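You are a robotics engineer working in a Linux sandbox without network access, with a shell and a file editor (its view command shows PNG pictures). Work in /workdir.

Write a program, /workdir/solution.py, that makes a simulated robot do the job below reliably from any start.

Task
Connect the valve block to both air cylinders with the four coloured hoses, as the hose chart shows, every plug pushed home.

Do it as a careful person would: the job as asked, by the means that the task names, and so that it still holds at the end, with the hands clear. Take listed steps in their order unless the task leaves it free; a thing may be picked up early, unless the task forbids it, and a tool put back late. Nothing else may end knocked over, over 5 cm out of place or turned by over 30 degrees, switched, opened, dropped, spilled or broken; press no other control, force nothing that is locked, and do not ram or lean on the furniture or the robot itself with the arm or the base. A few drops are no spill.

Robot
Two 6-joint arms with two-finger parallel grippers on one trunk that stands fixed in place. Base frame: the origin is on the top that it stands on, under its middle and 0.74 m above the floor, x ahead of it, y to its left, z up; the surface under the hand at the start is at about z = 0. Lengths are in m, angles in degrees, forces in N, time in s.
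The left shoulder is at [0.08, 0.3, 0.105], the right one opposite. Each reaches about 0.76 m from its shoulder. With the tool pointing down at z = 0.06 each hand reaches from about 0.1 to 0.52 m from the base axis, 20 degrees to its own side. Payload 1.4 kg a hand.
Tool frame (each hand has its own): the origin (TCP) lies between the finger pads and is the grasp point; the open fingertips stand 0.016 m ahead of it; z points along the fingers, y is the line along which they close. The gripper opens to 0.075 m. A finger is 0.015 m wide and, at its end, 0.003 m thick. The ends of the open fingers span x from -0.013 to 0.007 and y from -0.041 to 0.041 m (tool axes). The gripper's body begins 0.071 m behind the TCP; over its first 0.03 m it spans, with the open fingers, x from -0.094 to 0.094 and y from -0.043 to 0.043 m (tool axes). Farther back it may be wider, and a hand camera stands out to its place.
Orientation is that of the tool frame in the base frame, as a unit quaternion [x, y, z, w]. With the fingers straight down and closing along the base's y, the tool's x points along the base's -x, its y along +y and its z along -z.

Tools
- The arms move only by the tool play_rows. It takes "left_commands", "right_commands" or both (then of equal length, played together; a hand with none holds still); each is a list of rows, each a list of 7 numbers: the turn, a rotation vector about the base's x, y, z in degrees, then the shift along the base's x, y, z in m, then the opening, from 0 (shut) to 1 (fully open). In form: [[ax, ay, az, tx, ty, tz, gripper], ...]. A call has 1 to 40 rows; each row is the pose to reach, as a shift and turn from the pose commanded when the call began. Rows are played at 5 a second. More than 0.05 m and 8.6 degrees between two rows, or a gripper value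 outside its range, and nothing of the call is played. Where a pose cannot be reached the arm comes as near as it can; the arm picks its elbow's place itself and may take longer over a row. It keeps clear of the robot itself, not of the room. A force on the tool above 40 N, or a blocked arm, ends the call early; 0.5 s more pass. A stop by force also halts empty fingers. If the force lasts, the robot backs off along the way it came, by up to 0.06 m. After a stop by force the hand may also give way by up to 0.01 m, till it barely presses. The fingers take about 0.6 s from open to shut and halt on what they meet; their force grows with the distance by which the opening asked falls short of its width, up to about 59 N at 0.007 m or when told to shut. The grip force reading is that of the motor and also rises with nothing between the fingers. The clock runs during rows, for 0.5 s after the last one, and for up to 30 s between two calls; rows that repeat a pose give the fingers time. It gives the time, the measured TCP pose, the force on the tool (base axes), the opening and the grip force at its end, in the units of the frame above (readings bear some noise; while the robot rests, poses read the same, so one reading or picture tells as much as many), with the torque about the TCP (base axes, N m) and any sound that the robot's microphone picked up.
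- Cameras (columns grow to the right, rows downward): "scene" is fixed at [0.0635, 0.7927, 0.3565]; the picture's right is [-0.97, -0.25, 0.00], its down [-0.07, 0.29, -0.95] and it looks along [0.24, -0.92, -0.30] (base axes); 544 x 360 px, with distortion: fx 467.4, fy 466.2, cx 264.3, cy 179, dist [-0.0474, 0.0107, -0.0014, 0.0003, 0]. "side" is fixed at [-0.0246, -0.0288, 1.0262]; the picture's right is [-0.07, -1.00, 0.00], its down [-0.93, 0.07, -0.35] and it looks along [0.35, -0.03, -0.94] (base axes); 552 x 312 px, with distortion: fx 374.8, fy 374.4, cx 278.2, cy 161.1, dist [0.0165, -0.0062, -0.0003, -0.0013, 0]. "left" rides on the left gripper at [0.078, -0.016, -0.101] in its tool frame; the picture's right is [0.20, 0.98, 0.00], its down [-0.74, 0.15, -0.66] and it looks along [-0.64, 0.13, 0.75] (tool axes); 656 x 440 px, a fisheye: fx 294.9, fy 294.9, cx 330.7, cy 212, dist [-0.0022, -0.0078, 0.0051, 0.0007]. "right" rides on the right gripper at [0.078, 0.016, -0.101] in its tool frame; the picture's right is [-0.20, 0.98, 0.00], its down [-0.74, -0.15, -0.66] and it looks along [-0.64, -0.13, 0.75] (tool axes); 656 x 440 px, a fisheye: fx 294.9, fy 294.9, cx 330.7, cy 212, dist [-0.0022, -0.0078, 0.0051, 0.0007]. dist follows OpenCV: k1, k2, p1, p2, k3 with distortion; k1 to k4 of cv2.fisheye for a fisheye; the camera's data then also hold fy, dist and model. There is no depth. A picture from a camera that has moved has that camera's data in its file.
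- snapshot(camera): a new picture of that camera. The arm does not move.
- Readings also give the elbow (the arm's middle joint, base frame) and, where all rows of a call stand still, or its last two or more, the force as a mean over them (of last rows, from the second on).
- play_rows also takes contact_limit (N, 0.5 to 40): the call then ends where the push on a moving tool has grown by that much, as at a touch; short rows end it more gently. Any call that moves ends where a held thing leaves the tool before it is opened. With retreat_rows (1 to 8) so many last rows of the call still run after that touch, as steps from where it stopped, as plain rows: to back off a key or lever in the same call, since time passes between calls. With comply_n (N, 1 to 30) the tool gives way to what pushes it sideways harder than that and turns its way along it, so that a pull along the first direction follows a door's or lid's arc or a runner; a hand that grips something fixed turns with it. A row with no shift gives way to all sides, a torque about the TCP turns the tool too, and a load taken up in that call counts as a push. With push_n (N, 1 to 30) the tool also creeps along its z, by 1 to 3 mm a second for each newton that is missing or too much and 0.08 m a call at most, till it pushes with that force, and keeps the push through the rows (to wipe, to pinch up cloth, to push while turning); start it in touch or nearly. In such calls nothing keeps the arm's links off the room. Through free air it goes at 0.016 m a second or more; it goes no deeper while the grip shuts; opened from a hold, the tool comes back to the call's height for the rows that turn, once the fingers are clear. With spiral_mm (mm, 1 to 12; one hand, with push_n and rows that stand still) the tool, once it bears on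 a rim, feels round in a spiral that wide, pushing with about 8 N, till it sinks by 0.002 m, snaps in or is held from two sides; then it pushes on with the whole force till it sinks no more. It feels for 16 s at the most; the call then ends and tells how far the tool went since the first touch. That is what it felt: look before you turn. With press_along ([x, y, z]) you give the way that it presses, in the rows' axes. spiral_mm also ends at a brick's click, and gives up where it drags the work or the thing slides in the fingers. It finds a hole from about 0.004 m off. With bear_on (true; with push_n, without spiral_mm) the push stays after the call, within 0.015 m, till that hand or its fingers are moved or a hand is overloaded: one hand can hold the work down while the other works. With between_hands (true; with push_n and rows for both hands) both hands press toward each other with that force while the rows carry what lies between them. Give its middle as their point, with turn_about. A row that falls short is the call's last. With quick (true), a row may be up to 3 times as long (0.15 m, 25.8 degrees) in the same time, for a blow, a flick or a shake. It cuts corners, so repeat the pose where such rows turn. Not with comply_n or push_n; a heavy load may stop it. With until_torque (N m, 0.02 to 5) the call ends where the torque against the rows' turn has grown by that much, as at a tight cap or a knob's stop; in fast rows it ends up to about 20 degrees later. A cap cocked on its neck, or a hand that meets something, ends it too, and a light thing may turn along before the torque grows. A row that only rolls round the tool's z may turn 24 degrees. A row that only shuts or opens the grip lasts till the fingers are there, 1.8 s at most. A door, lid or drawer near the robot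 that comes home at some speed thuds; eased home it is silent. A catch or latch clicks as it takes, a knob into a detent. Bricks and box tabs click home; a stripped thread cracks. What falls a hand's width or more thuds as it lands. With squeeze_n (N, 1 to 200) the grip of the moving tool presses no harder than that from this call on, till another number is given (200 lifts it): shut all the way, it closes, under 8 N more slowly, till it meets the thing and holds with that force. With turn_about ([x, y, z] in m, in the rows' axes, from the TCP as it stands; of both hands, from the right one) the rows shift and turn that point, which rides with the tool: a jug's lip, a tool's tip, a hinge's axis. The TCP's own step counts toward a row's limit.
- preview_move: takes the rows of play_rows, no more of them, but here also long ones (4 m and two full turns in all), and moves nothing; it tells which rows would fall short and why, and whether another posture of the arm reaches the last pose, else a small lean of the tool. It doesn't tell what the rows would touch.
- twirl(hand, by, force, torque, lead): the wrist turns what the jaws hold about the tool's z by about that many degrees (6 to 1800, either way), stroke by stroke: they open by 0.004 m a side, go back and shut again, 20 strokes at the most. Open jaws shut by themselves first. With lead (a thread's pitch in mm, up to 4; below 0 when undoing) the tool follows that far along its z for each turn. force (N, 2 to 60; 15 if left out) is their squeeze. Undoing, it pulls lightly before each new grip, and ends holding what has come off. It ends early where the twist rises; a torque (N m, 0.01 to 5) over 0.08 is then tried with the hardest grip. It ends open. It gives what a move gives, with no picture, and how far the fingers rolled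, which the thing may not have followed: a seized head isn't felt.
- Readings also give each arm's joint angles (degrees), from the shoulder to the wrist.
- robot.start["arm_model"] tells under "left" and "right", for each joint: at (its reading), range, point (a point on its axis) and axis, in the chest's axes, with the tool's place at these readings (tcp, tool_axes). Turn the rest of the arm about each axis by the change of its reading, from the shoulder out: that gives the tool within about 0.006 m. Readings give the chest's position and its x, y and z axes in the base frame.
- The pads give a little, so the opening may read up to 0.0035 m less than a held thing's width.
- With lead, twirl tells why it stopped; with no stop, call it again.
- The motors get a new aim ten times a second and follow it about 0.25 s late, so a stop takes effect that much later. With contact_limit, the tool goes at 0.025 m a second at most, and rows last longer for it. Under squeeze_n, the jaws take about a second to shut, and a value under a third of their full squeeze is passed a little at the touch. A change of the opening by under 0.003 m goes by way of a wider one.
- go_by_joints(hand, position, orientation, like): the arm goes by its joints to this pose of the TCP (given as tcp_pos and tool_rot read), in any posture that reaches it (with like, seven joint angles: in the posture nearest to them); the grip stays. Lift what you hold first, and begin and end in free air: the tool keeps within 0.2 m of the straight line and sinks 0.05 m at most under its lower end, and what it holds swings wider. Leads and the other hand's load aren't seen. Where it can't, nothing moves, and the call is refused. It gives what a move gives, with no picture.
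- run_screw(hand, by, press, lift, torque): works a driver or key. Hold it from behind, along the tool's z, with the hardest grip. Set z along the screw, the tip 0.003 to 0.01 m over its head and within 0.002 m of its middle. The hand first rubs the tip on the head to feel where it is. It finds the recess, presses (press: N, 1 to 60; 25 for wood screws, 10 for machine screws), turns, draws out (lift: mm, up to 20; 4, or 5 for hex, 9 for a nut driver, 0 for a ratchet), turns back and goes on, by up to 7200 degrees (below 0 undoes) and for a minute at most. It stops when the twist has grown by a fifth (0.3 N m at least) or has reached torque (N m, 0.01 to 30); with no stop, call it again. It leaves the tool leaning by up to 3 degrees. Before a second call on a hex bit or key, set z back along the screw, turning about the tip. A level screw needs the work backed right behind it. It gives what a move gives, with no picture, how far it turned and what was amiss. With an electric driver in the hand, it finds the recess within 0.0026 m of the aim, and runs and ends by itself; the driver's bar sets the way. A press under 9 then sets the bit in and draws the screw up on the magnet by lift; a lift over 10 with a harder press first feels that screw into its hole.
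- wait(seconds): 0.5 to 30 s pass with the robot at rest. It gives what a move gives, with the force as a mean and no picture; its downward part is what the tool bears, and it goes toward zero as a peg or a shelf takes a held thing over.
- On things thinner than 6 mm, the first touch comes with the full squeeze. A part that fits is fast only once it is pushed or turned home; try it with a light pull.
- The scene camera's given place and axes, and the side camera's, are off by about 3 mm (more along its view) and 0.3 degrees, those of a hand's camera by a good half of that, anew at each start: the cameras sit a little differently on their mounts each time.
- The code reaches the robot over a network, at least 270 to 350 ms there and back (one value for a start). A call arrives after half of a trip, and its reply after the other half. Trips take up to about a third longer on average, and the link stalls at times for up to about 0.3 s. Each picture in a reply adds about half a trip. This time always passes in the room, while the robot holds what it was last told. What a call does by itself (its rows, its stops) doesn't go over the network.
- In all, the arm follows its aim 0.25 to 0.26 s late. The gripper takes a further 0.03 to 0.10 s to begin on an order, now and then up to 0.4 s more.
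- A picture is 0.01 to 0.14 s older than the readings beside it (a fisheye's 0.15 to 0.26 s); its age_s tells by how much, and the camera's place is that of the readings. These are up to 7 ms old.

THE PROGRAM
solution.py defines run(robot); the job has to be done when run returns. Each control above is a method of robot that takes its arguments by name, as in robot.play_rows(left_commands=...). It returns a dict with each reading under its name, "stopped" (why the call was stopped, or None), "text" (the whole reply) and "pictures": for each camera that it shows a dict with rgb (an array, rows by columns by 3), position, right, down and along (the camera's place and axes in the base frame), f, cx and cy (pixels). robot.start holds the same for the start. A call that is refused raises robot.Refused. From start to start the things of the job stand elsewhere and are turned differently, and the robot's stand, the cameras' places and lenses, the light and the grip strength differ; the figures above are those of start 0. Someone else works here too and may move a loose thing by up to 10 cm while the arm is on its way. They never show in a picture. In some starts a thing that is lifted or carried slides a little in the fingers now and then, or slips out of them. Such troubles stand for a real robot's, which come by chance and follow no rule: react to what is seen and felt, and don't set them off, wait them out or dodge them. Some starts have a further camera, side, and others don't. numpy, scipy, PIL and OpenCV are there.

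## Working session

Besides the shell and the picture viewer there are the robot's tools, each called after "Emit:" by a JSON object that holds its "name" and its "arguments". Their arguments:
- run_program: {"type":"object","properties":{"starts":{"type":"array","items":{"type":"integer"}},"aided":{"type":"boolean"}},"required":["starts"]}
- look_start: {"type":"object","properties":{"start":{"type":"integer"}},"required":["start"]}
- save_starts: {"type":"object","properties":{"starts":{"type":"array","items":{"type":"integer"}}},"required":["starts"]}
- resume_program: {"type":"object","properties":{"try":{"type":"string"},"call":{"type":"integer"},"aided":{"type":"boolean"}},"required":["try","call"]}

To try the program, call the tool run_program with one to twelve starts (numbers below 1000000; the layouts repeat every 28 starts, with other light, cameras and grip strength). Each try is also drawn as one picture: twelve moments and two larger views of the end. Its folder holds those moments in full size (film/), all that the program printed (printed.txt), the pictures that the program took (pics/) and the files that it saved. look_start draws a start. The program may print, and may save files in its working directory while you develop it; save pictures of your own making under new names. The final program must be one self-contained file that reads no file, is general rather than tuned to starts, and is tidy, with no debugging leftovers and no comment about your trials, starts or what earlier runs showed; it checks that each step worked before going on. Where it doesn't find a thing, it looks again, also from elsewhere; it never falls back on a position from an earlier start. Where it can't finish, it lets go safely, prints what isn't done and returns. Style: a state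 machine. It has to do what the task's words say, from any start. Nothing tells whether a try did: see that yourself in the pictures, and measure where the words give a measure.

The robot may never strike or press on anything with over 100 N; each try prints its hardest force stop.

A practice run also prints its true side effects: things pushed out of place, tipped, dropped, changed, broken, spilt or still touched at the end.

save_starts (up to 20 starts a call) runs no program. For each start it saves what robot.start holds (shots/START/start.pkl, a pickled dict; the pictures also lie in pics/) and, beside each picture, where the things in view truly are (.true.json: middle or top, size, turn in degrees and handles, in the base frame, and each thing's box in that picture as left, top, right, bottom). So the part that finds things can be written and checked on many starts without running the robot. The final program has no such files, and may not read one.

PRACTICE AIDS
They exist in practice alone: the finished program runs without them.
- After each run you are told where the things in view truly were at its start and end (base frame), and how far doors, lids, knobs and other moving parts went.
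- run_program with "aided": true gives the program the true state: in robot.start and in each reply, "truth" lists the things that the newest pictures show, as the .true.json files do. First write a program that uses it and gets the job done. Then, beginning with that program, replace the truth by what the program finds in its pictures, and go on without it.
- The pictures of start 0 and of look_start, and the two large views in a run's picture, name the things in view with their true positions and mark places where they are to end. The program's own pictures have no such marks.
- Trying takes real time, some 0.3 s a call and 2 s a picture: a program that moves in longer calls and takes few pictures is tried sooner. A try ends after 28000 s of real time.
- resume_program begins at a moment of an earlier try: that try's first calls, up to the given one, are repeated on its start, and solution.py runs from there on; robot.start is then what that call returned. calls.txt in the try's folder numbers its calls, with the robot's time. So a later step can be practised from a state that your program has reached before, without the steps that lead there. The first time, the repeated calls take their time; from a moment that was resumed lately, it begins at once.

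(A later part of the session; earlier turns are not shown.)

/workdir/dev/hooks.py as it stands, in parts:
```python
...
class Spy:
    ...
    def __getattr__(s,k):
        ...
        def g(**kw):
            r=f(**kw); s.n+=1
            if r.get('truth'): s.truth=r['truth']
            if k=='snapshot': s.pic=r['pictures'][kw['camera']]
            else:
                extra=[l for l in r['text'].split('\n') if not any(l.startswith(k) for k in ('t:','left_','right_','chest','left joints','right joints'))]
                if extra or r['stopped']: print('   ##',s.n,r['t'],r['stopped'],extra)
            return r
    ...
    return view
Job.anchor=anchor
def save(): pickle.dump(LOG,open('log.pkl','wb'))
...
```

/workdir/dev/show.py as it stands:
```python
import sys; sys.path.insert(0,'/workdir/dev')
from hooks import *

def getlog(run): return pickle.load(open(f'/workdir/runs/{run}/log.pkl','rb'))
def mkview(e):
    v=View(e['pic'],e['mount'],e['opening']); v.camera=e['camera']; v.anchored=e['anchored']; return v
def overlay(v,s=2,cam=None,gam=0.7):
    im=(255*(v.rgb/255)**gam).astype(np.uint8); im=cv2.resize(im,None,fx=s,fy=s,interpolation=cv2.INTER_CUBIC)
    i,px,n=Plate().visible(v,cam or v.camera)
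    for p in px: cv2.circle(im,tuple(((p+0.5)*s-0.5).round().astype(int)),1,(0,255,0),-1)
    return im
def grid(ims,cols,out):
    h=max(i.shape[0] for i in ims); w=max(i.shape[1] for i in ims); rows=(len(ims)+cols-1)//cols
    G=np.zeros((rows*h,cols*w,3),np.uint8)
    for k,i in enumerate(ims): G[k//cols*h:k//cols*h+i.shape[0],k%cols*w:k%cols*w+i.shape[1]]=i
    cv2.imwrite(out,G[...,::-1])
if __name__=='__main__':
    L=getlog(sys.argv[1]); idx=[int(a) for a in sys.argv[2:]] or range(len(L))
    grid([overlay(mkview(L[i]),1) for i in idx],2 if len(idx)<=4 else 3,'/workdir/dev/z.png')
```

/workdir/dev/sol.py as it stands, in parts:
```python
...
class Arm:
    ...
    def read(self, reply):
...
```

Emit:
{"name": "run_program", "arguments": {"starts": [28,29,30,31,32,33,34,35,36,37,38,39], "aided": true}}

```text
start 28: the program ran to its end; ended at 73 s after 25 calls; force stops 0; side effects: none; picture: runs/015_start28/film.png
truly, at the start (base frame, m): yellow air hose middle [0.218, 0.183, 0.003]; yellow hose plug middle [0.329, 0.164, 0.008], turned -121.0 degrees; yellow hose plug middle [0.288, 0.095, 0.008], turned -121.0 degrees; blue air hose middle [0.285, -0.012, 0.003]; blue hose plug middle [0.398, -0.003, 0.008], turned -106.0 degrees; blue hose plug middle [0.376, -0.08, 0.008], turned -106.0 degrees; black air hose middle [0.304, -0.148, 0.003]; black hose plug middle [0.414, -0.12, 0.008], turned -97.0 degrees; black hose plug middle [0.405, -0.199, 0.008], turned -97.0 degrees; red air hose middle [0.191, -0.303, 0.003]; red hose plug middle [0.281, -0.235, 0.008], turned -74.0 degrees; red hose plug middle [0.303, -0.312, 0.008], turned -74.0 degrees; small yellow cylinder middle [0.36, 0.285, 0.035], turned -83.0 degrees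; small yellow cylinder middle [0.435, 0.375, 0.035], turned -88.0 degrees; small yellow cylinder middle [0.34, 0.375, 0.035], turned -93.0 degrees; small yellow cylinder middle [0.265, 0.285, 0.035], turned -96.0 degrees
truly, at the end (base frame, m): yellow air hose middle [0.218, 0.183, 0.003]; yellow hose plug middle [0.329, 0.164, 0.008], turned -121.0 degrees; yellow hose plug middle [0.288, 0.095, 0.008], turned -121.0 degrees; blue air hose middle [0.285, -0.012, 0.003]; blue hose plug middle [0.398, -0.003, 0.008], turned -106.0 degrees; blue hose plug middle [0.376, -0.08, 0.008], turned -106.0 degrees; black air hose middle [0.304, -0.148, 0.003]; black hose plug middle [0.414, -0.12, 0.008], turned -97.0 degrees; black hose plug middle [0.405, -0.199, 0.008], turned -97.0 degrees; red air hose middle [0.191, -0.303, 0.003]; red hose plug middle [0.281, -0.235, 0.008], turned -74.0 degrees; red hose plug middle [0.303, -0.312, 0.008], turned -74.0 degrees; small yellow cylinder middle [0.245, 0.375, 0.035], turned -86.0 degrees; small yellow cylinder middle [0.265, 0.285, 0.035], turned -96.0 degrees; small yellow cylinder middle [0.34, 0.375, 0.035], turned -93.0 degrees; small yellow cylinder middle [0.36, 0.285, 0.035], turned -83.0 degrees
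  look 0 left 217 0.94 innov [0.   0.08 0.01] [ 0.2 -0.1  0.6]
left True [ 0.475 -0.072 -0.     0.077] 3.4
  look 1 left 268 0.91 innov [-0.22 -0.73 -0.15] [-5.3 -2.5 -0.6]
  look 2 left 311 0.95 innov [-0.18 -0.63  0.08] [-2.5  1.1  1.7]
  look 3 left 196 0.86 innov [0.22 0.09 0.33] [ 0.   2.6 -0.6]
  look 4 left 296 0.92 innov [0.53 0.6  0.19] [-2.  -0.6 -4.3]
  look 5 right 186 0.98 innov [-0.  -0.1 -0. ] [-0.3  0.  -0.6]
right True [ 0.458 -0.096 -0.001 -0.012] 3.6
  look 6 right 165 0.84 innov [0.34 0.02 0.3 ] [-0.1  0.1  0.5]
  look 7 right 285 0.89 innov [ 0.24 -0.07 -0.07] [0.3 0.1 0.9]
  look 8 right 288 0.95 innov [0.11 0.3  0.02] [ 1.1 -1.2  1.2]
  look 9 right 174 0.82 innov [-0.03  0.02  0.05] [0.3 0.2 0.2]
  look 10 right 244 0.95 innov [0.19 0.21 0.06] [-0.   0.   0.7]

start 29: the program ran to its end; ended at 84 s after 25 calls; force stops 0; side effects: none; picture: runs/015_start29/film.png
truly, at the start (base frame, m): yellow air hose middle [0.175, 0.202, 0.003]; yellow hose plug middle [0.279, 0.245, 0.008], turned -88.0 degrees; yellow hose plug middle [0.281, 0.165, 0.008], turned -88.0 degrees; blue air hose middle [0.156, -0.039, 0.003]; blue hose plug middle [0.261, 0.004, 0.008], turned -89.0 degrees; blue hose plug middle [0.262, -0.079, 0.008], turned -90.0 degrees; black air hose middle [0.246, 0.036, 0.003]; black hose plug middle [0.357, 0.057, 0.008], turned -100.0 degrees; black hose plug middle [0.343, -0.022, 0.008], turned -100.0 degrees; red air hose middle [0.17, -0.218, 0.003]; red hose plug middle [0.254, -0.142, 0.008], turned -69.0 degrees; red hose plug middle [0.283, -0.217, 0.008], turned -69.0 degrees; small yellow cylinder middle [0.31, 0.385, 0.035], turned -83.0 degrees; small yellow cylinder middle [0.385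, 0.475, 0.035], turned -88.0 degrees; small yellow cylinder middle [0.215, 0.385, 0.035], turned -96.0 degrees; small yellow cylinder middle [0.29, 0.475, 0.035], turned -93.0 degrees
truly, at the end (base frame, m): yellow air hose middle [0.175, 0.202, 0.003]; yellow hose plug middle [0.279, 0.245, 0.008], turned -88.0 degrees; yellow hose plug middle [0.281, 0.165, 0.008], turned -88.0 degrees; blue air hose middle [0.156, -0.039, 0.003]; blue hose plug middle [0.261, 0.004, 0.008], turned -89.0 degrees; blue hose plug middle [0.262, -0.079, 0.008], turned -90.0 degrees; black air hose middle [0.246, 0.036, 0.003]; black hose plug middle [0.357, 0.057, 0.008], turned -100.0 degrees; black hose plug middle [0.343, -0.022, 0.008], turned -100.0 degrees; red air hose middle [0.17, -0.218, 0.003]; red hose plug middle [0.254, -0.142, 0.008], turned -69.0 degrees; red hose plug middle [0.283, -0.217, 0.008], turned -69.0 degrees; small yellow cylinder middle [0.215, 0.385, 0.035], turned -96.0 degrees; small yellow cylinder middle [0.31, 0.385, 0.035], turned -83.0 degrees; small yellow cylinder middle [0.195, 0.475, 0.035], turned -86.0 degrees; small yellow cylinder middle [0.29, 0.475, 0.035], turned -93.0 degrees
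  look 0 left 193 0.84 innov [-0.01  0.02 -0.01] [0.1 0.1 0. ]
left True [ 0.379 -0.001  0.001 -0.047] 5.6
  look 1 left 201 0.91 innov [ 0.02 -0.19 -0.09] [-0.4  0.8  0. ]
  look 2 left 275 0.9 innov [-0.06 -0.18 -0.14] [ 3.8 -2.7  1. ]
  look 3 left 187 0.94 innov [-0.03 -0.02 -0.12] [1.3 0.7 0.6]
  look 4 left 254 0.86 innov [ 0.71  0.72 -0.09] [-0.4  1.3 -4.1]
  look 5 right 188 0.88 innov [ 0.01 -0.03  0.01] [-0.1 -0.1 -0.2]
right True [ 0.384  0.005  0.001 -0.019] 3.9
  look 6 right 208 0.87 innov [ 0.01 -0.07  0.33] [-1.6 -0.3  0.3]
  look 7 right 281 0.91 innov [-0.34 -0.11 -0.16] [-2.9 -2.6 -0.5]
  look 8 right 305 0.93 innov [-0.42  0.16 -0.04] [ 1.3 -1.5 -2.4]
  look 9 right 191 0.78 innov [-0.04  0.08 -0.11] [-0.3  0.2 -0.4]
  look 10 right 275 0.96 innov [-0.17  0.18  0.07] [-0.6 -0.8  0.1]

start 30: the program ran to its end; ended at 78 s after 25 calls; force stops 0; side effects: none; picture: runs/015_start30/film.png
truly, at the start (base frame, m): yellow air hose middle [0.261, 0.265, 0.003]; yellow hose plug middle [0.363, 0.312, 0.008], turned -86.0 degrees; yellow hose plug middle [0.369, 0.232, 0.008], turned -86.0 degrees; blue air hose middle [0.218, 0.085, 0.003]; blue hose plug middle [0.315, 0.142, 0.008], turned -80.0 degrees; blue hose plug middle [0.329, 0.064, 0.008], turned -80.0 degrees; black air hose middle [0.193, -0.041, 0.003]; black hose plug middle [0.303, -0.016, 0.008], turned -98.0 degrees; black hose plug middle [0.291, -0.095, 0.008], turned -98.0 degrees; red air hose middle [0.179, -0.26, 0.003]; red hose plug middle [0.236, -0.163, 0.008], turned -51.0 degrees; red hose plug middle [0.286, -0.225, 0.008], turned -51.0 degrees; small yellow cylinder middle [0.31, 0.385, 0.035], turned -83.0 degrees; small yellow cylinder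 middle [0.385, 0.475, 0.035], turned -88.0 degrees; small yellow cylinder middle [0.215, 0.385, 0.035], turned -96.0 degrees; small yellow cylinder middle [0.29, 0.475, 0.035], turned -93.0 degrees
truly, at the end (base frame, m): yellow air hose middle [0.261, 0.265, 0.003]; yellow hose plug middle [0.363, 0.312, 0.008], turned -86.0 degrees; yellow hose plug middle [0.369, 0.232, 0.008], turned -86.0 degrees; blue air hose middle [0.218, 0.085, 0.003]; blue hose plug middle [0.315, 0.142, 0.008], turned -80.0 degrees; blue hose plug middle [0.329, 0.064, 0.008], turned -80.0 degrees; black air hose middle [0.193, -0.041, 0.003]; black hose plug middle [0.303, -0.016, 0.008], turned -98.0 degrees; black hose plug middle [0.291, -0.095, 0.008], turned -98.0 degrees; red air hose middle [0.179, -0.26, 0.003]; red hose plug middle [0.236, -0.163, 0.008], turned -51.0 degrees; red hose plug middle [0.286, -0.225, 0.008], turned -51.0 degrees; small yellow cylinder middle [0.215, 0.385, 0.035], turned -96.0 degrees; small yellow cylinder middle [0.31, 0.385, 0.035], turned -83.0 degrees; small yellow cylinder middle [0.195, 0.475, 0.035], turned -86.0 degrees; small yellow cylinder middle [0.29, 0.475, 0.035], turned -93.0 degrees
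  look 0 left 214 0.82 innov [0.   0.06 0.01] [ 0.2 -0.   0.4]
left True [ 0.416  0.004 -0.    -0.017] 4.9
  look 1 left 231 0.92 innov [-0.35 -0.54 -0.11] [-1.8 -0.5  0. ]
  look 2 left 293 0.89 innov [ 0.21 -0.51 -0.04] [ 4.7 -0.9  0.2]
  look 3 left 185 0.92 innov [-0.18  0.09 -0.17] [ 0.1 -0.1  1. ]
  look 4 left 212 0.94 innov [ 0.12  0.66 -0.  ] [-0.1  1.  -1. ]
  look 5 right 191 0.9 innov [0.03 0.18 0.03] [ 0.8 -0.3  0.8]
right True [ 0.413 -0.004 -0.001 -0.035] 4.1
  look 6 right 219 0.94 innov [ 0.12 -0.1   0.17] [-1.4  0.   0.1]
  look 7 right 266 0.92 innov [0.38 0.12 0.  ] [-0.1 -0.1  1.9]
  look 8 right 245 0.87 innov [-0.22  0.05 -0.06] [ 0.9 -0.9 -0.6]
  look 9 right 179 0.76 innov [-0.26  0.05  0.05] [-0.1 -0.8 -0. ]
  look 10 right 277 0.96 innov [-0.2   0.03  0.06] [ 0.7 -0.6 -1.2]

start 31: the program ran to its end; ended at 78 s after 25 calls; force stops 0; side effects: none; picture: runs/015_start31/film.png
truly, at the start (base frame, m): yellow air hose middle [0.176, 0.265, 0.003]; yellow hose plug middle [0.289, 0.273, 0.008], turned -107.0 degrees; yellow hose plug middle [0.266, 0.197, 0.008], turned -107.0 degrees; blue air hose middle [0.199, 0.099, 0.003]; blue hose plug middle [0.308, 0.121, 0.008], turned -99.0 degrees; blue hose plug middle [0.297, 0.034, 0.008], turned -104.0 degrees; black air hose middle [0.252, 0.021, 0.004]; black hose plug middle [0.362, 0.039, 0.007], turned -105.0 degrees; black hose plug middle [0.348, -0.041, 0.007], turned -100.0 degrees; red air hose middle [0.226, -0.27, 0.003]; red hose plug middle [0.306, -0.191, 0.008], turned -66.0 degrees; red hose plug middle [0.338, -0.264, 0.008], turned -66.0 degrees; small yellow cylinder middle [0.31, 0.385, 0.035], turned -83.0 degrees; small yellow cylinder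 middle [0.385, 0.475, 0.035], turned -88.0 degrees; small yellow cylinder middle [0.215, 0.385, 0.035], turned -96.0 degrees; small yellow cylinder middle [0.29, 0.475, 0.035], turned -93.0 degrees
truly, at the end (base frame, m): yellow air hose middle [0.176, 0.265, 0.003]; yellow hose plug middle [0.289, 0.273, 0.008], turned -107.0 degrees; yellow hose plug middle [0.266, 0.197, 0.008], turned -107.0 degrees; blue air hose middle [0.199, 0.099, 0.003]; blue hose plug middle [0.308, 0.121, 0.008], turned -99.0 degrees; blue hose plug middle [0.297, 0.034, 0.008], turned -104.0 degrees; black air hose middle [0.252, 0.021, 0.004]; black hose plug middle [0.362, 0.039, 0.007], turned -105.0 degrees; black hose plug middle [0.348, -0.041, 0.007], turned -100.0 degrees; red air hose middle [0.226, -0.27, 0.003]; red hose plug middle [0.306, -0.191, 0.008], turned -66.0 degrees; red hose plug middle [0.338, -0.264, 0.008], turned -66.0 degrees; small yellow cylinder middle [0.215, 0.385, 0.035], turned -96.0 degrees; small yellow cylinder middle [0.31, 0.385, 0.035], turned -83.0 degrees; small yellow cylinder middle [0.195, 0.475, 0.035], turned -86.0 degrees; small yellow cylinder middle [0.29, 0.475, 0.035], turned -93.0 degrees
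  look 0 left 191 0.91 innov [0.01 0.12 0.02] [ 0.3 -0.1  0.7]
left True [ 0.399  0.022 -0.     0.076] 3.6
  look 1 left 211 0.95 innov [ 0.03 -0.49 -0.19] [-5.8 -2.6 -0.8]
  look 2 left 312 0.95 innov [-0.22 -0.2   0.12] [-2.1  1.5  1.7]
  look 3 left 275 0.86 innov [-0.02  0.08  0.23] [ 0.5  0.6 -0.3]
  look 4 left 271 0.94 innov [ 0.24  0.21 -0.03] [-0.9  0.6 -1.1]
  look 5 right 184 0.87 innov [-0.01  0.03 -0.01] [0.1 0.1 0.2]
right True [ 0.392  0.006 -0.001 -0.005] 3.9
  look 6 right 200 0.88 innov [-0.15 -0.13  0.22] [-1.4 -0.  -0.6]
  look 7 right 262 0.91 innov [ 0.11 -0.   -0.06] [-0.1  0.4  0.3]
  look 8 right 290 0.93 innov [-0.25  0.1   0.05] [ 1.4 -1.4 -1.8]
  look 9 right 219 0.68 innov [-0.11  0.14  0.02] [-0.8  0.9  0.1]
  look 10 right 272 0.95 innov [ 0.03 -0.04  0.02] [ 0.4 -0.2 -0.2]

start 32: the program ran to its end; ended at 69 s after 23 calls; force stops 0; side effects: none; picture: runs/015_start32/film.png
truly, at the start (base frame, m): yellow air hose middle [0.345, 0.31, 0.004]; yellow hose plug middle [0.457, 0.293, 0.008], turned -120.0 degrees; yellow hose plug middle [0.417, 0.223, 0.008], turned -120.0 degrees; blue air hose middle [0.397, 0.204, 0.003]; blue hose plug middle [0.491, 0.142, 0.008], turned -144.0 degrees; blue hose plug middle [0.426, 0.095, 0.008], turned -144.0 degrees; black air hose middle [0.252, 0.079, 0.003]; black hose plug middle [0.364, 0.062, 0.008], turned -120.0 degrees; black hose plug middle [0.324, -0.008, 0.008], turned -120.0 degrees; red air hose middle [0.167, 0.058, 0.005]; red hose plug middle [0.277, 0.034, 0.007], turned -122.0 degrees; red hose plug middle [0.234, -0.032, 0.007], turned -123.0 degrees; small yellow cylinder middle [0.566, 0.403, 0.035], turned -141.0 degrees; small yellow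 cylinder middle [0.633, 0.336, 0.035], turned -128.0 degrees; small yellow cylinder middle [0.615, 0.481, 0.035], turned -131.0 degrees; small yellow cylinder middle [0.682, 0.414, 0.035], turned -138.0 degrees
truly, at the end (base frame, m): yellow air hose middle [0.345, 0.31, 0.004]; yellow hose plug middle [0.457, 0.293, 0.008], turned -120.0 degrees; yellow hose plug middle [0.417, 0.223, 0.008], turned -120.0 degrees; blue air hose middle [0.397, 0.204, 0.003]; blue hose plug middle [0.491, 0.142, 0.008], turned -144.0 degrees; blue hose plug middle [0.426, 0.095, 0.008], turned -144.0 degrees; black air hose middle [0.252, 0.079, 0.003]; black hose plug middle [0.364, 0.062, 0.008], turned -120.0 degrees; black hose plug middle [0.324, -0.008, 0.008], turned -120.0 degrees; red air hose middle [0.167, 0.058, 0.005]; red hose plug middle [0.277, 0.034, 0.007], turned -122.0 degrees; red hose plug middle [0.234, -0.032, 0.007], turned -123.0 degrees; small yellow cylinder middle [0.566, 0.403, 0.035], turned -141.0 degrees; small yellow cylinder middle [0.615, 0.481, 0.035], turned -131.0 degrees; small yellow cylinder middle [0.633, 0.336, 0.035], turned -128.0 degrees
  look 0 left 232 0.87 innov [-0.    0.02 -0.  ] [0.1 0.  0.1]
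left True [ 0.431 -0.003 -0.    -0.812] 3.6
  look 1 left 244 0.87 innov [ 0.08 -0.31  0.04] [ 0.6  0.7 -0.5]
  look 2 left 231 0.91 innov [ 0.06 -0.56 -0.  ] [ 2.6 -0.1  2.9]
  look 3 left 183 0.92 innov [-0.29  0.42  0.11] [ 3.4 -2.1 -0.2]
  look 4 left 302 0.95 innov [-0.19  0.45  0.1 ] [-0.7  1.2 -2.8]
  look 5 right 135 0.87 innov [0.02 0.16 0.03] [ 0.7 -0.1  0.3]
right True [ 0.431  0.002  0.    -0.797] 3.5
  look 6 right 80 0.73 innov [-0.02  0.11  0.12] [-0.1 -0.3  0. ]
  look 7 right 107 0.58 innov [ 0.04  0.34 -0.04] [-2.2  0.9  0.2]
  look 8 right 303 0.92 innov [-0.47  0.08 -0.04] [0.3 1.6 0.3]
  look 9 right 233 0.88 innov [ 0.07 -0.03 -0.04] [ 0.3  0.6 -0.1]

start 33: the program ran to its end; ended at 75 s after 25 calls; force stops 0; side effects: none; picture: runs/015_start33/film.png
truly, at the start (base frame, m): yellow air hose middle [0.241, 0.252, 0.003]; yellow hose plug middle [0.354, 0.255, 0.008], turned -109.0 degrees; yellow hose plug middle [0.327, 0.18, 0.008], turned -109.0 degrees; blue air hose middle [0.196, 0.061, 0.003]; blue hose plug middle [0.3, 0.104, 0.008], turned -88.0 degrees; blue hose plug middle [0.303, 0.024, 0.008], turned -88.0 degrees; black air hose middle [0.202, -0.074, 0.003]; black hose plug middle [0.29, -0.033, 0.008], turned -70.0 degrees; black hose plug middle [0.317, -0.108, 0.008], turned -70.0 degrees; red air hose middle [0.131, -0.13, 0.003]; red hose plug middle [0.242, -0.145, 0.008], turned -119.0 degrees; red hose plug middle [0.204, -0.215, 0.008], turned -119.0 degrees; small yellow cylinder middle [0.31, 0.385, 0.035], turned -83.0 degrees; small yellow cylinder middle [0.385, 0.475, 0.035], turned -88.0 degrees; small yellow cylinder middle [0.215, 0.385, 0.035], turned -96.0 degrees;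 small yellow cylinder middle [0.29, 0.475, 0.035], turned -93.0 degrees
truly, at the end (base frame, m): yellow air hose middle [0.241, 0.252, 0.003]; yellow hose plug middle [0.354, 0.255, 0.008], turned -109.0 degrees; yellow hose plug middle [0.327, 0.18, 0.008], turned -109.0 degrees; blue air hose middle [0.196, 0.061, 0.003]; blue hose plug middle [0.3, 0.104, 0.008], turned -88.0 degrees; blue hose plug middle [0.303, 0.024, 0.008], turned -88.0 degrees; black air hose middle [0.202, -0.074, 0.003]; black hose plug middle [0.29, -0.033, 0.008], turned -70.0 degrees; black hose plug middle [0.317, -0.108, 0.008], turned -70.0 degrees; red air hose middle [0.131, -0.13, 0.003]; red hose plug middle [0.242, -0.145, 0.008], turned -119.0 degrees; red hose plug middle [0.204, -0.215, 0.008], turned -119.0 degrees; small yellow cylinder middle [0.215, 0.385, 0.035], turned -96.0 degrees; small yellow cylinder middle [0.31, 0.385, 0.035], turned -83.0 degrees; small yellow cylinder middle [0.195, 0.475, 0.035], turned -86.0 degrees; small yellow cylinder middle [0.29, 0.475, 0.035], turned -93.0 degrees
  look 0 left 203 0.88 innov [0.01 0.09 0.02] [ 0.2 -0.1  0.5]
left True [ 0.391  0.007 -0.    -0.02 ] 3.7
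  look 1 left 226 0.95 innov [ 0.03 -0.35 -0.06] [-0.7  0.6  0.1]
  look 2 left 291 0.93 innov [-0.23 -0.13  0.04] [ 3.6 -0.9  1.6]
  look 3 left 288 0.85 innov [0.03 0.12 0.27] [0.  0.1 0.3]
  look 4 left 292 0.97 innov [ 0.22  0.36 -0.02] [-1.8  0.2 -1.7]
  look 5 right 194 0.92 innov [-0.06 -0.14 -0.08] [-0.9  0.7 -0.4]
right True [ 0.399  0.009 -0.001  0.001] 3.8
  look 6 right 221 0.92 innov [ 0.06 -0.52  0.16] [-1.5  0.  -0.3]
  look 7 right 278 0.92 innov [ 0.16 -0.25  0.03] [-0.1 -1.2  0.6]
  look 8 right 278 0.91 innov [-0.35  0.06 -0.16] [-2.6 -0.8 -2.1]
  look 9 right 184 0.93 innov [ 0.09 -0.17  0.25] [-0.8  1.5 -0.8]
  look 10 right 249 0.9 innov [-0.19  0.09 -0.13] [-1.1 -0.3  0.5]

start 34: the program ran to its end; ended at 78 s after 25 calls; force stops 0; side effects: none; picture: runs/015_start34/film.png
truly, at the start (base frame, m): yellow air hose middle [0.243, 0.146, 0.003]; yellow hose plug middle [0.357, 0.159, 0.008], turned -104.0 degrees; yellow hose plug middle [0.333, 0.082, 0.008], turned -102.0 degrees; blue air hose middle [0.219, 0.08, 0.004]; blue hose plug middle [0.325, 0.119, 0.007], turned -90.0 degrees; blue hose plug middle [0.325, 0.039, 0.007], turned -90.0 degrees; black air hose middle [0.242, -0.035, 0.003]; black hose plug middle [0.354, -0.04, 0.008], turned -113.0 degrees; black hose plug middle [0.323, -0.113, 0.008], turned -113.0 degrees; red air hose middle [0.233, -0.225, 0.003]; red hose plug middle [0.327, -0.163, 0.008], turned -77.0 degrees; red hose plug middle [0.345, -0.241, 0.008], turned -77.0 degrees; small yellow cylinder middle [0.31, 0.385, 0.035], turned -83.0 degrees; small yellow cylinder middle [0.385, 0.475, 0.035], turned -88.0 degrees; small yellow cylinder middle [0.215, 0.385, 0.035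], turned -96.0 degrees; small yellow cylinder middle [0.29, 0.475, 0.035], turned -93.0 degrees
truly, at the end (base frame, m): yellow air hose middle [0.243, 0.146, 0.003]; yellow hose plug middle [0.357, 0.159, 0.008], turned -104.0 degrees; yellow hose plug middle [0.333, 0.082, 0.008], turned -102.0 degrees; blue air hose middle [0.219, 0.08, 0.004]; blue hose plug middle [0.325, 0.119, 0.007], turned -90.0 degrees; blue hose plug middle [0.325, 0.039, 0.007], turned -90.0 degrees; black air hose middle [0.242, -0.035, 0.003]; black hose plug middle [0.354, -0.04, 0.008], turned -113.0 degrees; black hose plug middle [0.323, -0.113, 0.008], turned -113.0 degrees; red air hose middle [0.233, -0.225, 0.003]; red hose plug middle [0.327, -0.163, 0.008], turned -77.0 degrees; red hose plug middle [0.345, -0.241, 0.008], turned -77.0 degrees; small yellow cylinder middle [0.215, 0.385, 0.035], turned -96.0 degrees; small yellow cylinder middle [0.31, 0.385, 0.035], turned -83.0 degrees; small yellow cylinder middle [0.195, 0.475, 0.035], turned -86.0 degrees; small yellow cylinder middle [0.29, 0.475, 0.035], turned -93.0 degrees
  look 0 left 209 0.89 innov [0.   0.02 0.  ] [ 0.1 -0.   0.1]
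left True [ 0.398  0.008 -0.    -0.022] 4.0
  look 1 left 244 0.95 innov [-0.03 -0.3   0.03] [0.5 0.7 0.3]
  look 2 left 276 0.93 innov [-0.27  0.01 -0.16] [ 3.  -1.8  1.7]
  look 3 left 322 0.93 innov [0.08 0.2  0.12] [-0.4  0.1 -0.8]
  look 4 left 306 0.97 innov [0.28 0.28 0.09] [-0.8  0.2 -1.6]
  look 5 right 199 0.9 innov [-0.06 -0.16 -0.08] [-1.   0.6 -0.5]
right True [ 0.404  0.011 -0.001  0.005] 3.9
  look 6 right 228 0.9 innov [ 0.09 -0.23  0.13] [-1.1  0.6 -0.5]
  look 7 right 292 0.9 innov [-0.32 -0.32  0.13] [-1.  -0.5 -0.7]
  look 8 right 137 0.96 innov [-0.17  0.4  -0.24] [-0.3 -0.6  0.1]
  look 9 right 254 0.86 innov [-0.06  0.01  0.19] [ 0.1  0.5 -0. ]
  look 10 right 181 0.95 innov [-0.07  0.27 -0.  ] [ 0.1 -0.5 -0.7]

start 35: the program ran to its end; ended at 76 s after 25 calls; force stops 0; side effects: none; picture: runs/015_start35/film.png
truly, at the start (base frame, m): yellow air hose middle [0.195, 0.244, 0.003]; yellow hose plug middle [0.304, 0.275, 0.008], turned -95.0 degrees; yellow hose plug middle [0.296, 0.195, 0.008], turned -95.0 degrees; blue air hose middle [0.204, 0.082, 0.003]; blue hose plug middle [0.307, 0.128, 0.008], turned -87.0 degrees; blue hose plug middle [0.312, 0.048, 0.008], turned -87.0 degrees; black air hose middle [0.219, -0.014, 0.003]; black hose plug middle [0.332, -0.012, 0.008], turned -110.0 degrees; black hose plug middle [0.305, -0.087, 0.008], turned -110.0 degrees; red air hose middle [0.248, -0.249, 0.003]; red hose plug middle [0.351, -0.204, 0.008], turned -87.0 degrees; red hose plug middle [0.355, -0.283, 0.008], turned -87.0 degrees; small yellow cylinder middle [0.31, 0.385, 0.035], turned -83.0 degrees; small yellow cylinder middle [0.385, 0.475, 0.035], turned -88.0 degrees; small yellow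 cylinder middle [0.215, 0.385, 0.035], turned -96.0 degrees; small yellow cylinder middle [0.29, 0.475, 0.035], turned -93.0 degrees
truly, at the end (base frame, m): yellow air hose middle [0.195, 0.244, 0.003]; yellow hose plug middle [0.304, 0.275, 0.008], turned -95.0 degrees; yellow hose plug middle [0.296, 0.195, 0.008], turned -95.0 degrees; blue air hose middle [0.204, 0.082, 0.003]; blue hose plug middle [0.307, 0.128, 0.008], turned -87.0 degrees; blue hose plug middle [0.312, 0.048, 0.008], turned -87.0 degrees; black air hose middle [0.219, -0.014, 0.003]; black hose plug middle [0.332, -0.012, 0.008], turned -110.0 degrees; black hose plug middle [0.305, -0.087, 0.008], turned -110.0 degrees; red air hose middle [0.248, -0.249, 0.003]; red hose plug middle [0.351, -0.204, 0.008], turned -87.0 degrees; red hose plug middle [0.355, -0.283, 0.008], turned -87.0 degrees; small yellow cylinder middle [0.215, 0.385, 0.035], turned -96.0 degrees; small yellow cylinder middle [0.31, 0.385, 0.035], turned -83.0 degrees; small yellow cylinder middle [0.195, 0.475, 0.035], turned -86.0 degrees; small yellow cylinder middle [0.29, 0.475, 0.035], turned -93.0 degrees
  look 0 left 205 0.88 innov [0.01 0.03 0.01] [ 0.1 -0.1  0.2]
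left True [ 0.397  0.005 -0.    -0.019] 3.9
  look 1 left 224 0.93 innov [ 0.1  -0.3  -0.07] [-0.4  0.4 -0.5]
  look 2 left 283 0.92 innov [-0.57  0.3  -0.09] [ 3.2 -1.4  2.3]
  look 3 left 212 0.89 innov [-0.07  0.22  0.07] [ 0.3  0.3 -0.6]
  look 4 left 285 0.93 innov [ 0.22  0.11 -0.04] [-1.3 -0.  -0.5]
  look 5 right 215 0.93 innov [-0.01 -0.07 -0.01] [-0.3  0.1 -0.3]
right True [ 0.401  0.01  -0.001  0.005] 3.7
  look 6 right 219 0.93 innov [ 0.12 -0.37  0.14] [-1.2 -0.6  0.2]
  look 7 right 255 0.91 innov [ 0.27 -0.17 -0.09] [ 1.6 -1.   1.2]
  look 8 right 225 0.96 innov [-0.31  0.14  0.07] [-1.2 -0.4 -2.3]
  look 9 right 185 0.85 innov [ 0.13  0.14 -0.  ] [-0.2  0.9  0.1]
  look 10 right 192 0.95 innov [ 0.08 -0.09 -0.  ] [ 0.6 -0.2  0.1]

start 36: the program ran to its end; ended at 73 s after 25 calls; force stops 0; side effects: none; picture: runs/015_start36/film.png
truly, at the start (base frame, m): yellow air hose middle [0.137, 0.09, 0.003]; yellow hose plug middle [0.229, 0.156, 0.008], turned -76.0 degrees; yellow hose plug middle [0.249, 0.079, 0.008], turned -75.0 degrees; blue air hose middle [0.226, 0.098, 0.003]; blue hose plug middle [0.338, 0.101, 0.008], turned -109.0 degrees; blue hose plug middle [0.312, 0.025, 0.008], turned -109.0 degrees; black air hose middle [0.171, -0.031, 0.003]; black hose plug middle [0.282, -0.016, 0.008], turned -104.0 degrees; black hose plug middle [0.266, -0.094, 0.008], turned -100.0 degrees; red air hose middle [0.1, -0.095, 0.005]; red hose plug middle [0.215, -0.054, 0.007], turned -88.0 degrees; red hose plug middle [0.193, -0.153, 0.007], turned -95.0 degrees; small yellow cylinder middle [0.31, 0.385, 0.035], turned -83.0 degrees; small yellow cylinder middle [0.385, 0.475, 0.035], turned -88.0 degrees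; small yellow cylinder middle [0.215, 0.385, 0.035], turned -96.0 degrees; small yellow cylinder middle [0.29, 0.475, 0.035], turned -93.0 degrees
truly, at the end (base frame, m): yellow air hose middle [0.137, 0.09, 0.003]; yellow hose plug middle [0.229, 0.156, 0.008], turned -76.0 degrees; yellow hose plug middle [0.249, 0.079, 0.008], turned -75.0 degrees; blue air hose middle [0.226, 0.098, 0.003]; blue hose plug middle [0.338, 0.101, 0.008], turned -109.0 degrees; blue hose plug middle [0.312, 0.025, 0.008], turned -109.0 degrees; black air hose middle [0.171, -0.031, 0.003]; black hose plug middle [0.282, -0.016, 0.008], turned -104.0 degrees; black hose plug middle [0.266, -0.094, 0.008], turned -100.0 degrees; red air hose middle [0.1, -0.095, 0.005]; red hose plug middle [0.215, -0.054, 0.007], turned -88.0 degrees; red hose plug middle [0.193, -0.153, 0.007], turned -95.0 degrees; small yellow cylinder middle [0.215, 0.385, 0.035], turned -96.0 degrees; small yellow cylinder middle [0.31, 0.385, 0.035], turned -83.0 degrees; small yellow cylinder middle [0.195, 0.475, 0.035], turned -86.0 degrees; small yellow cylinder middle [0.29, 0.475, 0.035], turned -93.0 degrees
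  look 0 left 188 0.83 innov [ 0.    0.01 -0.  ] [0.1 0.  0. ]
left True [0.395 0.009 0.    0.003] 5.3
  look 1 left 215 0.9 innov [-0.02 -0.38 -0.05] [-2.9 -1.2 -0.8]
  look 2 left 285 0.9 innov [-0.12 -0.16 -0.05] [ 2.7 -1.8  1.3]
  look 3 left 229 0.9 innov [-0.02  0.36  0.08] [0.3 1.  0.5]
  look 4 left 282 0.86 innov [ 0.2   0.39 -0.24] [-0.9 -0.6 -0.7]
  look 5 right 211 0.91 innov [-0.04 -0.16 -0.07] [-0.9  0.5 -0.6]
right True [ 0.401  0.012 -0.     0.012] 3.9
  look 6 right 223 0.93 innov [ 0.2  -0.61  0.16] [-1.3 -0.4  0.2]
  look 7 right 249 0.91 innov [-0.25 -0.47 -0.07] [ 0.4 -2.4 -0.8]
  look 8 right 231 0.92 innov [-0.03  0.28  0.01] [-1.7 -1.   0.3]
  look 9 right 193 0.91 innov [-0.02 -0.03 -0.04] [-1.6 -0.  -0.6]
  look 10 right 212 0.92 innov [-0.04 -0.05  0.26] [-1.6  0.7 -1.4]

start 37: the program ran to its end; ended at 76 s after 25 calls; force stops 0; side effects: none; picture: runs/015_start37/film.png
truly, at the start (base frame, m): yellow air hose middle [0.212, 0.24, 0.003]; yellow hose plug middle [0.315, 0.284, 0.008], turned -88.0 degrees; yellow hose plug middle [0.318, 0.204, 0.008], turned -88.0 degrees; blue air hose middle [0.186, 0.072, 0.003]; blue hose plug middle [0.274, 0.142, 0.008], turned -72.0 degrees; blue hose plug middle [0.299, 0.066, 0.008], turned -72.0 degrees; black air hose middle [0.218, -0.03, 0.003]; black hose plug middle [0.32, 0.018, 0.008], turned -86.0 degrees; black hose plug middle [0.326, -0.062, 0.008], turned -86.0 degrees; red air hose middle [0.252, -0.172, 0.003]; red hose plug middle [0.361, -0.198, 0.008], turned -124.0 degrees; red hose plug middle [0.316, -0.264, 0.008], turned -124.0 degrees; small yellow cylinder middle [0.31, 0.385, 0.035], turned -83.0 degrees; small yellow cylinder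 middle [0.385, 0.475, 0.035], turned -88.0 degrees; small yellow cylinder middle [0.215, 0.385, 0.035], turned -96.0 degrees; small yellow cylinder middle [0.29, 0.475, 0.035], turned -93.0 degrees
truly, at the end (base frame, m): yellow air hose middle [0.212, 0.24, 0.003]; yellow hose plug middle [0.315, 0.284, 0.008], turned -88.0 degrees; yellow hose plug middle [0.318, 0.204, 0.008], turned -88.0 degrees; blue air hose middle [0.186, 0.072, 0.003]; blue hose plug middle [0.274, 0.142, 0.008], turned -72.0 degrees; blue hose plug middle [0.299, 0.066, 0.008], turned -72.0 degrees; black air hose middle [0.218, -0.03, 0.003]; black hose plug middle [0.32, 0.018, 0.008], turned -86.0 degrees; black hose plug middle [0.326, -0.062, 0.008], turned -86.0 degrees; red air hose middle [0.252, -0.172, 0.003]; red hose plug middle [0.361, -0.198, 0.008], turned -124.0 degrees; red hose plug middle [0.316, -0.264, 0.008], turned -124.0 degrees; small yellow cylinder middle [0.215, 0.385, 0.035], turned -96.0 degrees; small yellow cylinder middle [0.31, 0.385, 0.035], turned -83.0 degrees; small yellow cylinder middle [0.195, 0.475, 0.035], turned -86.0 degrees; small yellow cylinder middle [0.29, 0.475, 0.035], turned -93.0 degrees
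  look 0 left 201 0.89 innov [0.01 0.04 0.01] [ 0.1 -0.1  0.2]
left True [ 0.394  0.01  -0.     0.003] 3.6
  look 1 left 219 0.94 innov [ 0.14 -0.44 -0.08] [-1.7 -0.6 -0.4]
  look 2 left 289 0.92 innov [-0.25  0.02 -0.16] [ 2.3 -2.2  1.7]
  look 3 left 194 0.9 innov [0.06 0.02 0.11] [-0.6  0.6  0. ]
  look 4 left 205 0.99 innov [ 0.24  0.25 -0.05] [-2.1  0.2 -1.6]
  look 5 right 199 0.86 innov [-0.03 -0.13 -0.04] [-0.7  0.3 -0.5]
right True [ 0.399  0.014 -0.001  0.013] 4.1
  look 6 right 215 0.89 innov [ 0.11 -0.57 -0.08] [-1.8 -0.4 -0. ]
  look 7 right 244 0.88 innov [ 0.16 -0.39  0.07] [ 1.1 -0.6  0.8]
  look 8 right 264 0.9 innov [-0.13  0.45 -0.15] [-1.9 -1.  -1.5]
  look 9 right 115 0.97 innov [-0.   -0.43  0.1 ] [ 2.1  0.6 -0.3]
  look 10 right 288 0.95 innov [-0.25  0.16 -0.04] [-0.7 -0.4 -1.6]

start 38: the program ran to its end; ended at 65 s after 21 calls; force stops 0; side effects: none; picture: runs/015_start38/film.png
truly, at the start (base frame, m): yellow air hose middle [0.349, 0.287, 0.004]; yellow hose plug middle [0.462, 0.283, 0.008], turned -113.0 degrees; yellow hose plug middle [0.431, 0.209, 0.008], turned -112.0 degrees; blue air hose middle [0.432, 0.21, 0.003]; blue hose plug middle [0.534, 0.163, 0.008], turned -136.0 degrees; blue hose plug middle [0.477, 0.107, 0.008], turned -136.0 degrees; black air hose middle [0.299, 0.19, 0.003]; black hose plug middle [0.389, 0.122, 0.008], turned -148.0 degrees; black hose plug middle [0.321, 0.08, 0.008], turned -148.0 degrees; red air hose middle [0.091, -0.105, 0.003]; red hose plug middle [0.201, -0.082, 0.008], turned -99.0 degrees; red hose plug middle [0.188, -0.161, 0.008], turned -99.0 degrees; small yellow cylinder middle [0.566, 0.403, 0.035], turned -141.0 degrees; small yellow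 cylinder middle [0.633, 0.336, 0.035], turned -128.0 degrees; hose chart middle [0.548, -0.116, 0.133], turned -135.0 degrees; small yellow cylinder middle [0.615, 0.481, 0.035], turned -131.0 degrees
truly, at the end (base frame, m): yellow air hose middle [0.349, 0.287, 0.004]; yellow hose plug middle [0.462, 0.283, 0.008], turned -113.0 degrees; yellow hose plug middle [0.431, 0.209, 0.008], turned -112.0 degrees; blue air hose middle [0.432, 0.21, 0.003]; blue hose plug middle [0.534, 0.163, 0.008], turned -136.0 degrees; blue hose plug middle [0.477, 0.107, 0.008], turned -136.0 degrees; black air hose middle [0.299, 0.19, 0.003]; black hose plug middle [0.389, 0.122, 0.008], turned -148.0 degrees; black hose plug middle [0.321, 0.08, 0.008], turned -148.0 degrees; red air hose middle [0.091, -0.105, 0.003]; red hose plug middle [0.201, -0.082, 0.008], turned -99.0 degrees; red hose plug middle [0.188, -0.161, 0.008], turned -99.0 degrees; small yellow cylinder middle [0.566, 0.403, 0.035], turned -141.0 degrees; hose chart middle [0.548, -0.116, 0.133], turned -135.0 degrees; small yellow cylinder middle [0.615, 0.481, 0.035], turned -131.0 degrees; small yellow cylinder middle [0.633, 0.336, 0.035], turned -128.0 degrees
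   ## 1 3.4 None ['head pan, tilt: [9.1, 62.1]']
   ## 2 8.1 None ['head pan, tilt: [9.1, 62.1]']
  look 0 left 250 0.9 innov [-0.01  0.05 -0.01] [0.1 0.1 0.3]
left True [ 0.429 -0.011 -0.    -0.845] 3.9
   ## 4 15.1 None ['head pan, tilt: [9.1, 62.1]']
  look 1 left 252 0.89 innov [ 0.06 -0.37 -0.04] [ 0.7  2.9 -0.3]
   ## 6 19.4 None ['head pan, tilt: [9.1, 62.1]']
  look 2 left 244 0.95 innov [ 0.02 -0.5  -0.02] [4.2 1.1 2.6]
   ## 8 24.7 None ['head pan, tilt: [9.1, 62.1]']
  look 3 left 201 0.89 innov [-0.12  0.42  0.2 ] [-0.1  1.5 -1.4]
   ## 10 28.5 None ['head pan, tilt: [9.1, 62.1]']
  look 4 left 264 0.93 innov [-0.16  0.28 -0.07] [ 0.1  1.  -1.6]
   ## 12 35.5 None ['head pan, tilt: [9.1, 62.1]']
   ## 13 40.9 None ['head pan, tilt: [9.1, 62.1]']
  look 5 right 174 0.85 innov [0.15 0.06 0.11] [ 0.7 -0.6 -0.6]
right True [ 0.436  0.003 -0.    -0.796] 4.0
   ## 15 48.1 None ['head pan, tilt: [9.1, 62.1]']
  look 6 right 71 0.76 innov [0.21 0.05 0.6 ] [ 0.2 -1.4  0.9]
   ## 17 52.7 None ['head pan, tilt: [9.1, 62.1]']
  look 7 right 124 0.66 innov [ 0.07 -0.59 -0.29] [ 0.3 -5.8 -1.5]
   ## 19 58.2 None ['head pan, tilt: [9.1, 62.1]']
  look 8 right 187 0.62 innov [-0.06 -0.08  0.32] [ 0.4 -0.4 -0.8]
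   ## 21 65.1 None ['head pan, tilt: [9.1, 62.1]']

start 39: the program ran to its end; ended at 84 s after 27 calls; force stops 0; side effects: none; picture: runs/015_start39/film.png
truly, at the start (base frame, m): yellow air hose middle [0.245, 0.266, 0.003]; yellow hose plug middle [0.357, 0.279, 0.008], turned -104.0 degrees; yellow hose plug middle [0.337, 0.202, 0.008], turned -104.0 degrees; blue air hose middle [0.187, 0.062, 0.005]; blue hose plug middle [0.293, 0.102, 0.007], turned -90.0 degrees; blue hose plug middle [0.293, 0.022, 0.007], turned -91.0 degrees; black air hose middle [0.262, 0.018, 0.003]; black hose plug middle [0.368, 0.056, 0.008], turned -91.0 degrees; black hose plug middle [0.367, -0.024, 0.008], turned -91.0 degrees; red air hose middle [0.244, -0.116, 0.003]; red hose plug middle [0.347, -0.069, 0.008], turned -87.0 degrees; red hose plug middle [0.352, -0.149, 0.008], turned -87.0 degrees; small yellow cylinder middle [0.31, 0.385, 0.035], turned -83.0 degrees; small yellow cylinder middle [0.385, 0.475, 0.035], turned -88.0 degrees; small yellow cylinder middle [0.215, 0.385, 0.035], turned -96.0 degrees; small yellow cylinder middle [0.29, 0.475, 0.035], turned -93.0 degrees
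truly, at the end (base frame, m): yellow air hose middle [0.245, 0.266, 0.003]; yellow hose plug middle [0.357, 0.279, 0.008], turned -104.0 degrees; yellow hose plug middle [0.337, 0.202, 0.008], turned -104.0 degrees; blue air hose middle [0.187, 0.062, 0.005]; blue hose plug middle [0.293, 0.102, 0.007], turned -90.0 degrees; blue hose plug middle [0.293, 0.022, 0.007], turned -91.0 degrees; black air hose middle [0.262, 0.018, 0.003]; black hose plug middle [0.368, 0.056, 0.008], turned -91.0 degrees; black hose plug middle [0.367, -0.024, 0.008], turned -91.0 degrees; red air hose middle [0.244, -0.116, 0.003]; red hose plug middle [0.347, -0.069, 0.008], turned -87.0 degrees; red hose plug middle [0.352, -0.149, 0.008], turned -87.0 degrees; small yellow cylinder middle [0.215, 0.385, 0.035], turned -96.0 degrees; small yellow cylinder middle [0.31, 0.385, 0.035], turned -83.0 degrees; small yellow cylinder middle [0.195, 0.475, 0.035], turned -86.0 degrees; small yellow cylinder middle [0.29, 0.475, 0.035], turned -93.0 degrees
  look 0 left 204 0.88 innov [0.   0.07 0.  ] [ 0.2 -0.   0.4]
left True [ 0.385 -0.002 -0.    -0.04 ] 3.4
  look 1 left 220 0.94 innov [ 0.1  -0.36 -0.09] [-0.1  0.5 -0.3]
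  look 2 left 283 0.92 innov [-0.4   0.17 -0.05] [ 4.2 -1.3  2. ]
  look 3 left 228 0.89 innov [-0.16  0.15  0.13] [ 1.  -1.2  0.7]
  look 4 left 284 0.95 innov [ 0.14  0.29 -0.16] [-0.5  1.4 -0.3]
no plate 0.6994219653179191 121
  look 5 right 170 0.88 innov [-0.08 -0.22 -0.09] [-1.4  0.7 -0.8]
right True [ 0.394  0.004 -0.     0.   ] 9.3
  look 6 right 199 0.86 innov [-0.09  0.08  0.09] [-0.5  0.4 -0.8]
  look 7 right 276 0.84 innov [ 0.55 -0.34  0.15] [ 1.2 -2.1  1.1]
  look 8 right 315 0.94 innov [-0.79  0.7   0.2 ] [ 2.1 -3.8 -5.2]
  look 9 right 301 0.94 innov [-0.33  0.24  0.22] [ 0.5 -0.7 -0.9]
  look 10 right 308 0.94 innov [ 0.25 -0.16  0.13] [1.  0.2 0.2]
```

```bash
cd /workdir; python3 - <<'EOF'
s=open('dev/hooks.py').read()
s=s.replace("LOG=[]\n","""LOG=[]
import builtins
say=builtins.print
def print(*a):
    with open('dbg.txt','a') as f: say(*a,file=f)
""").replace("('t:','left_','right_','chest','left joints','right joints')","('t:','left_','right_','chest','head pan')")
s=s.replace("Job.anchor=anchor","Job.anchor=anchor")
open('dev/hooks.py','w').write(s)
s=open('dev/show.py').read()
s=s.replace("from hooks import *","from hooks import *\nprint=say")
open('dev/show.py','w').write(s)
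EOF
```

```text
(no output)
```

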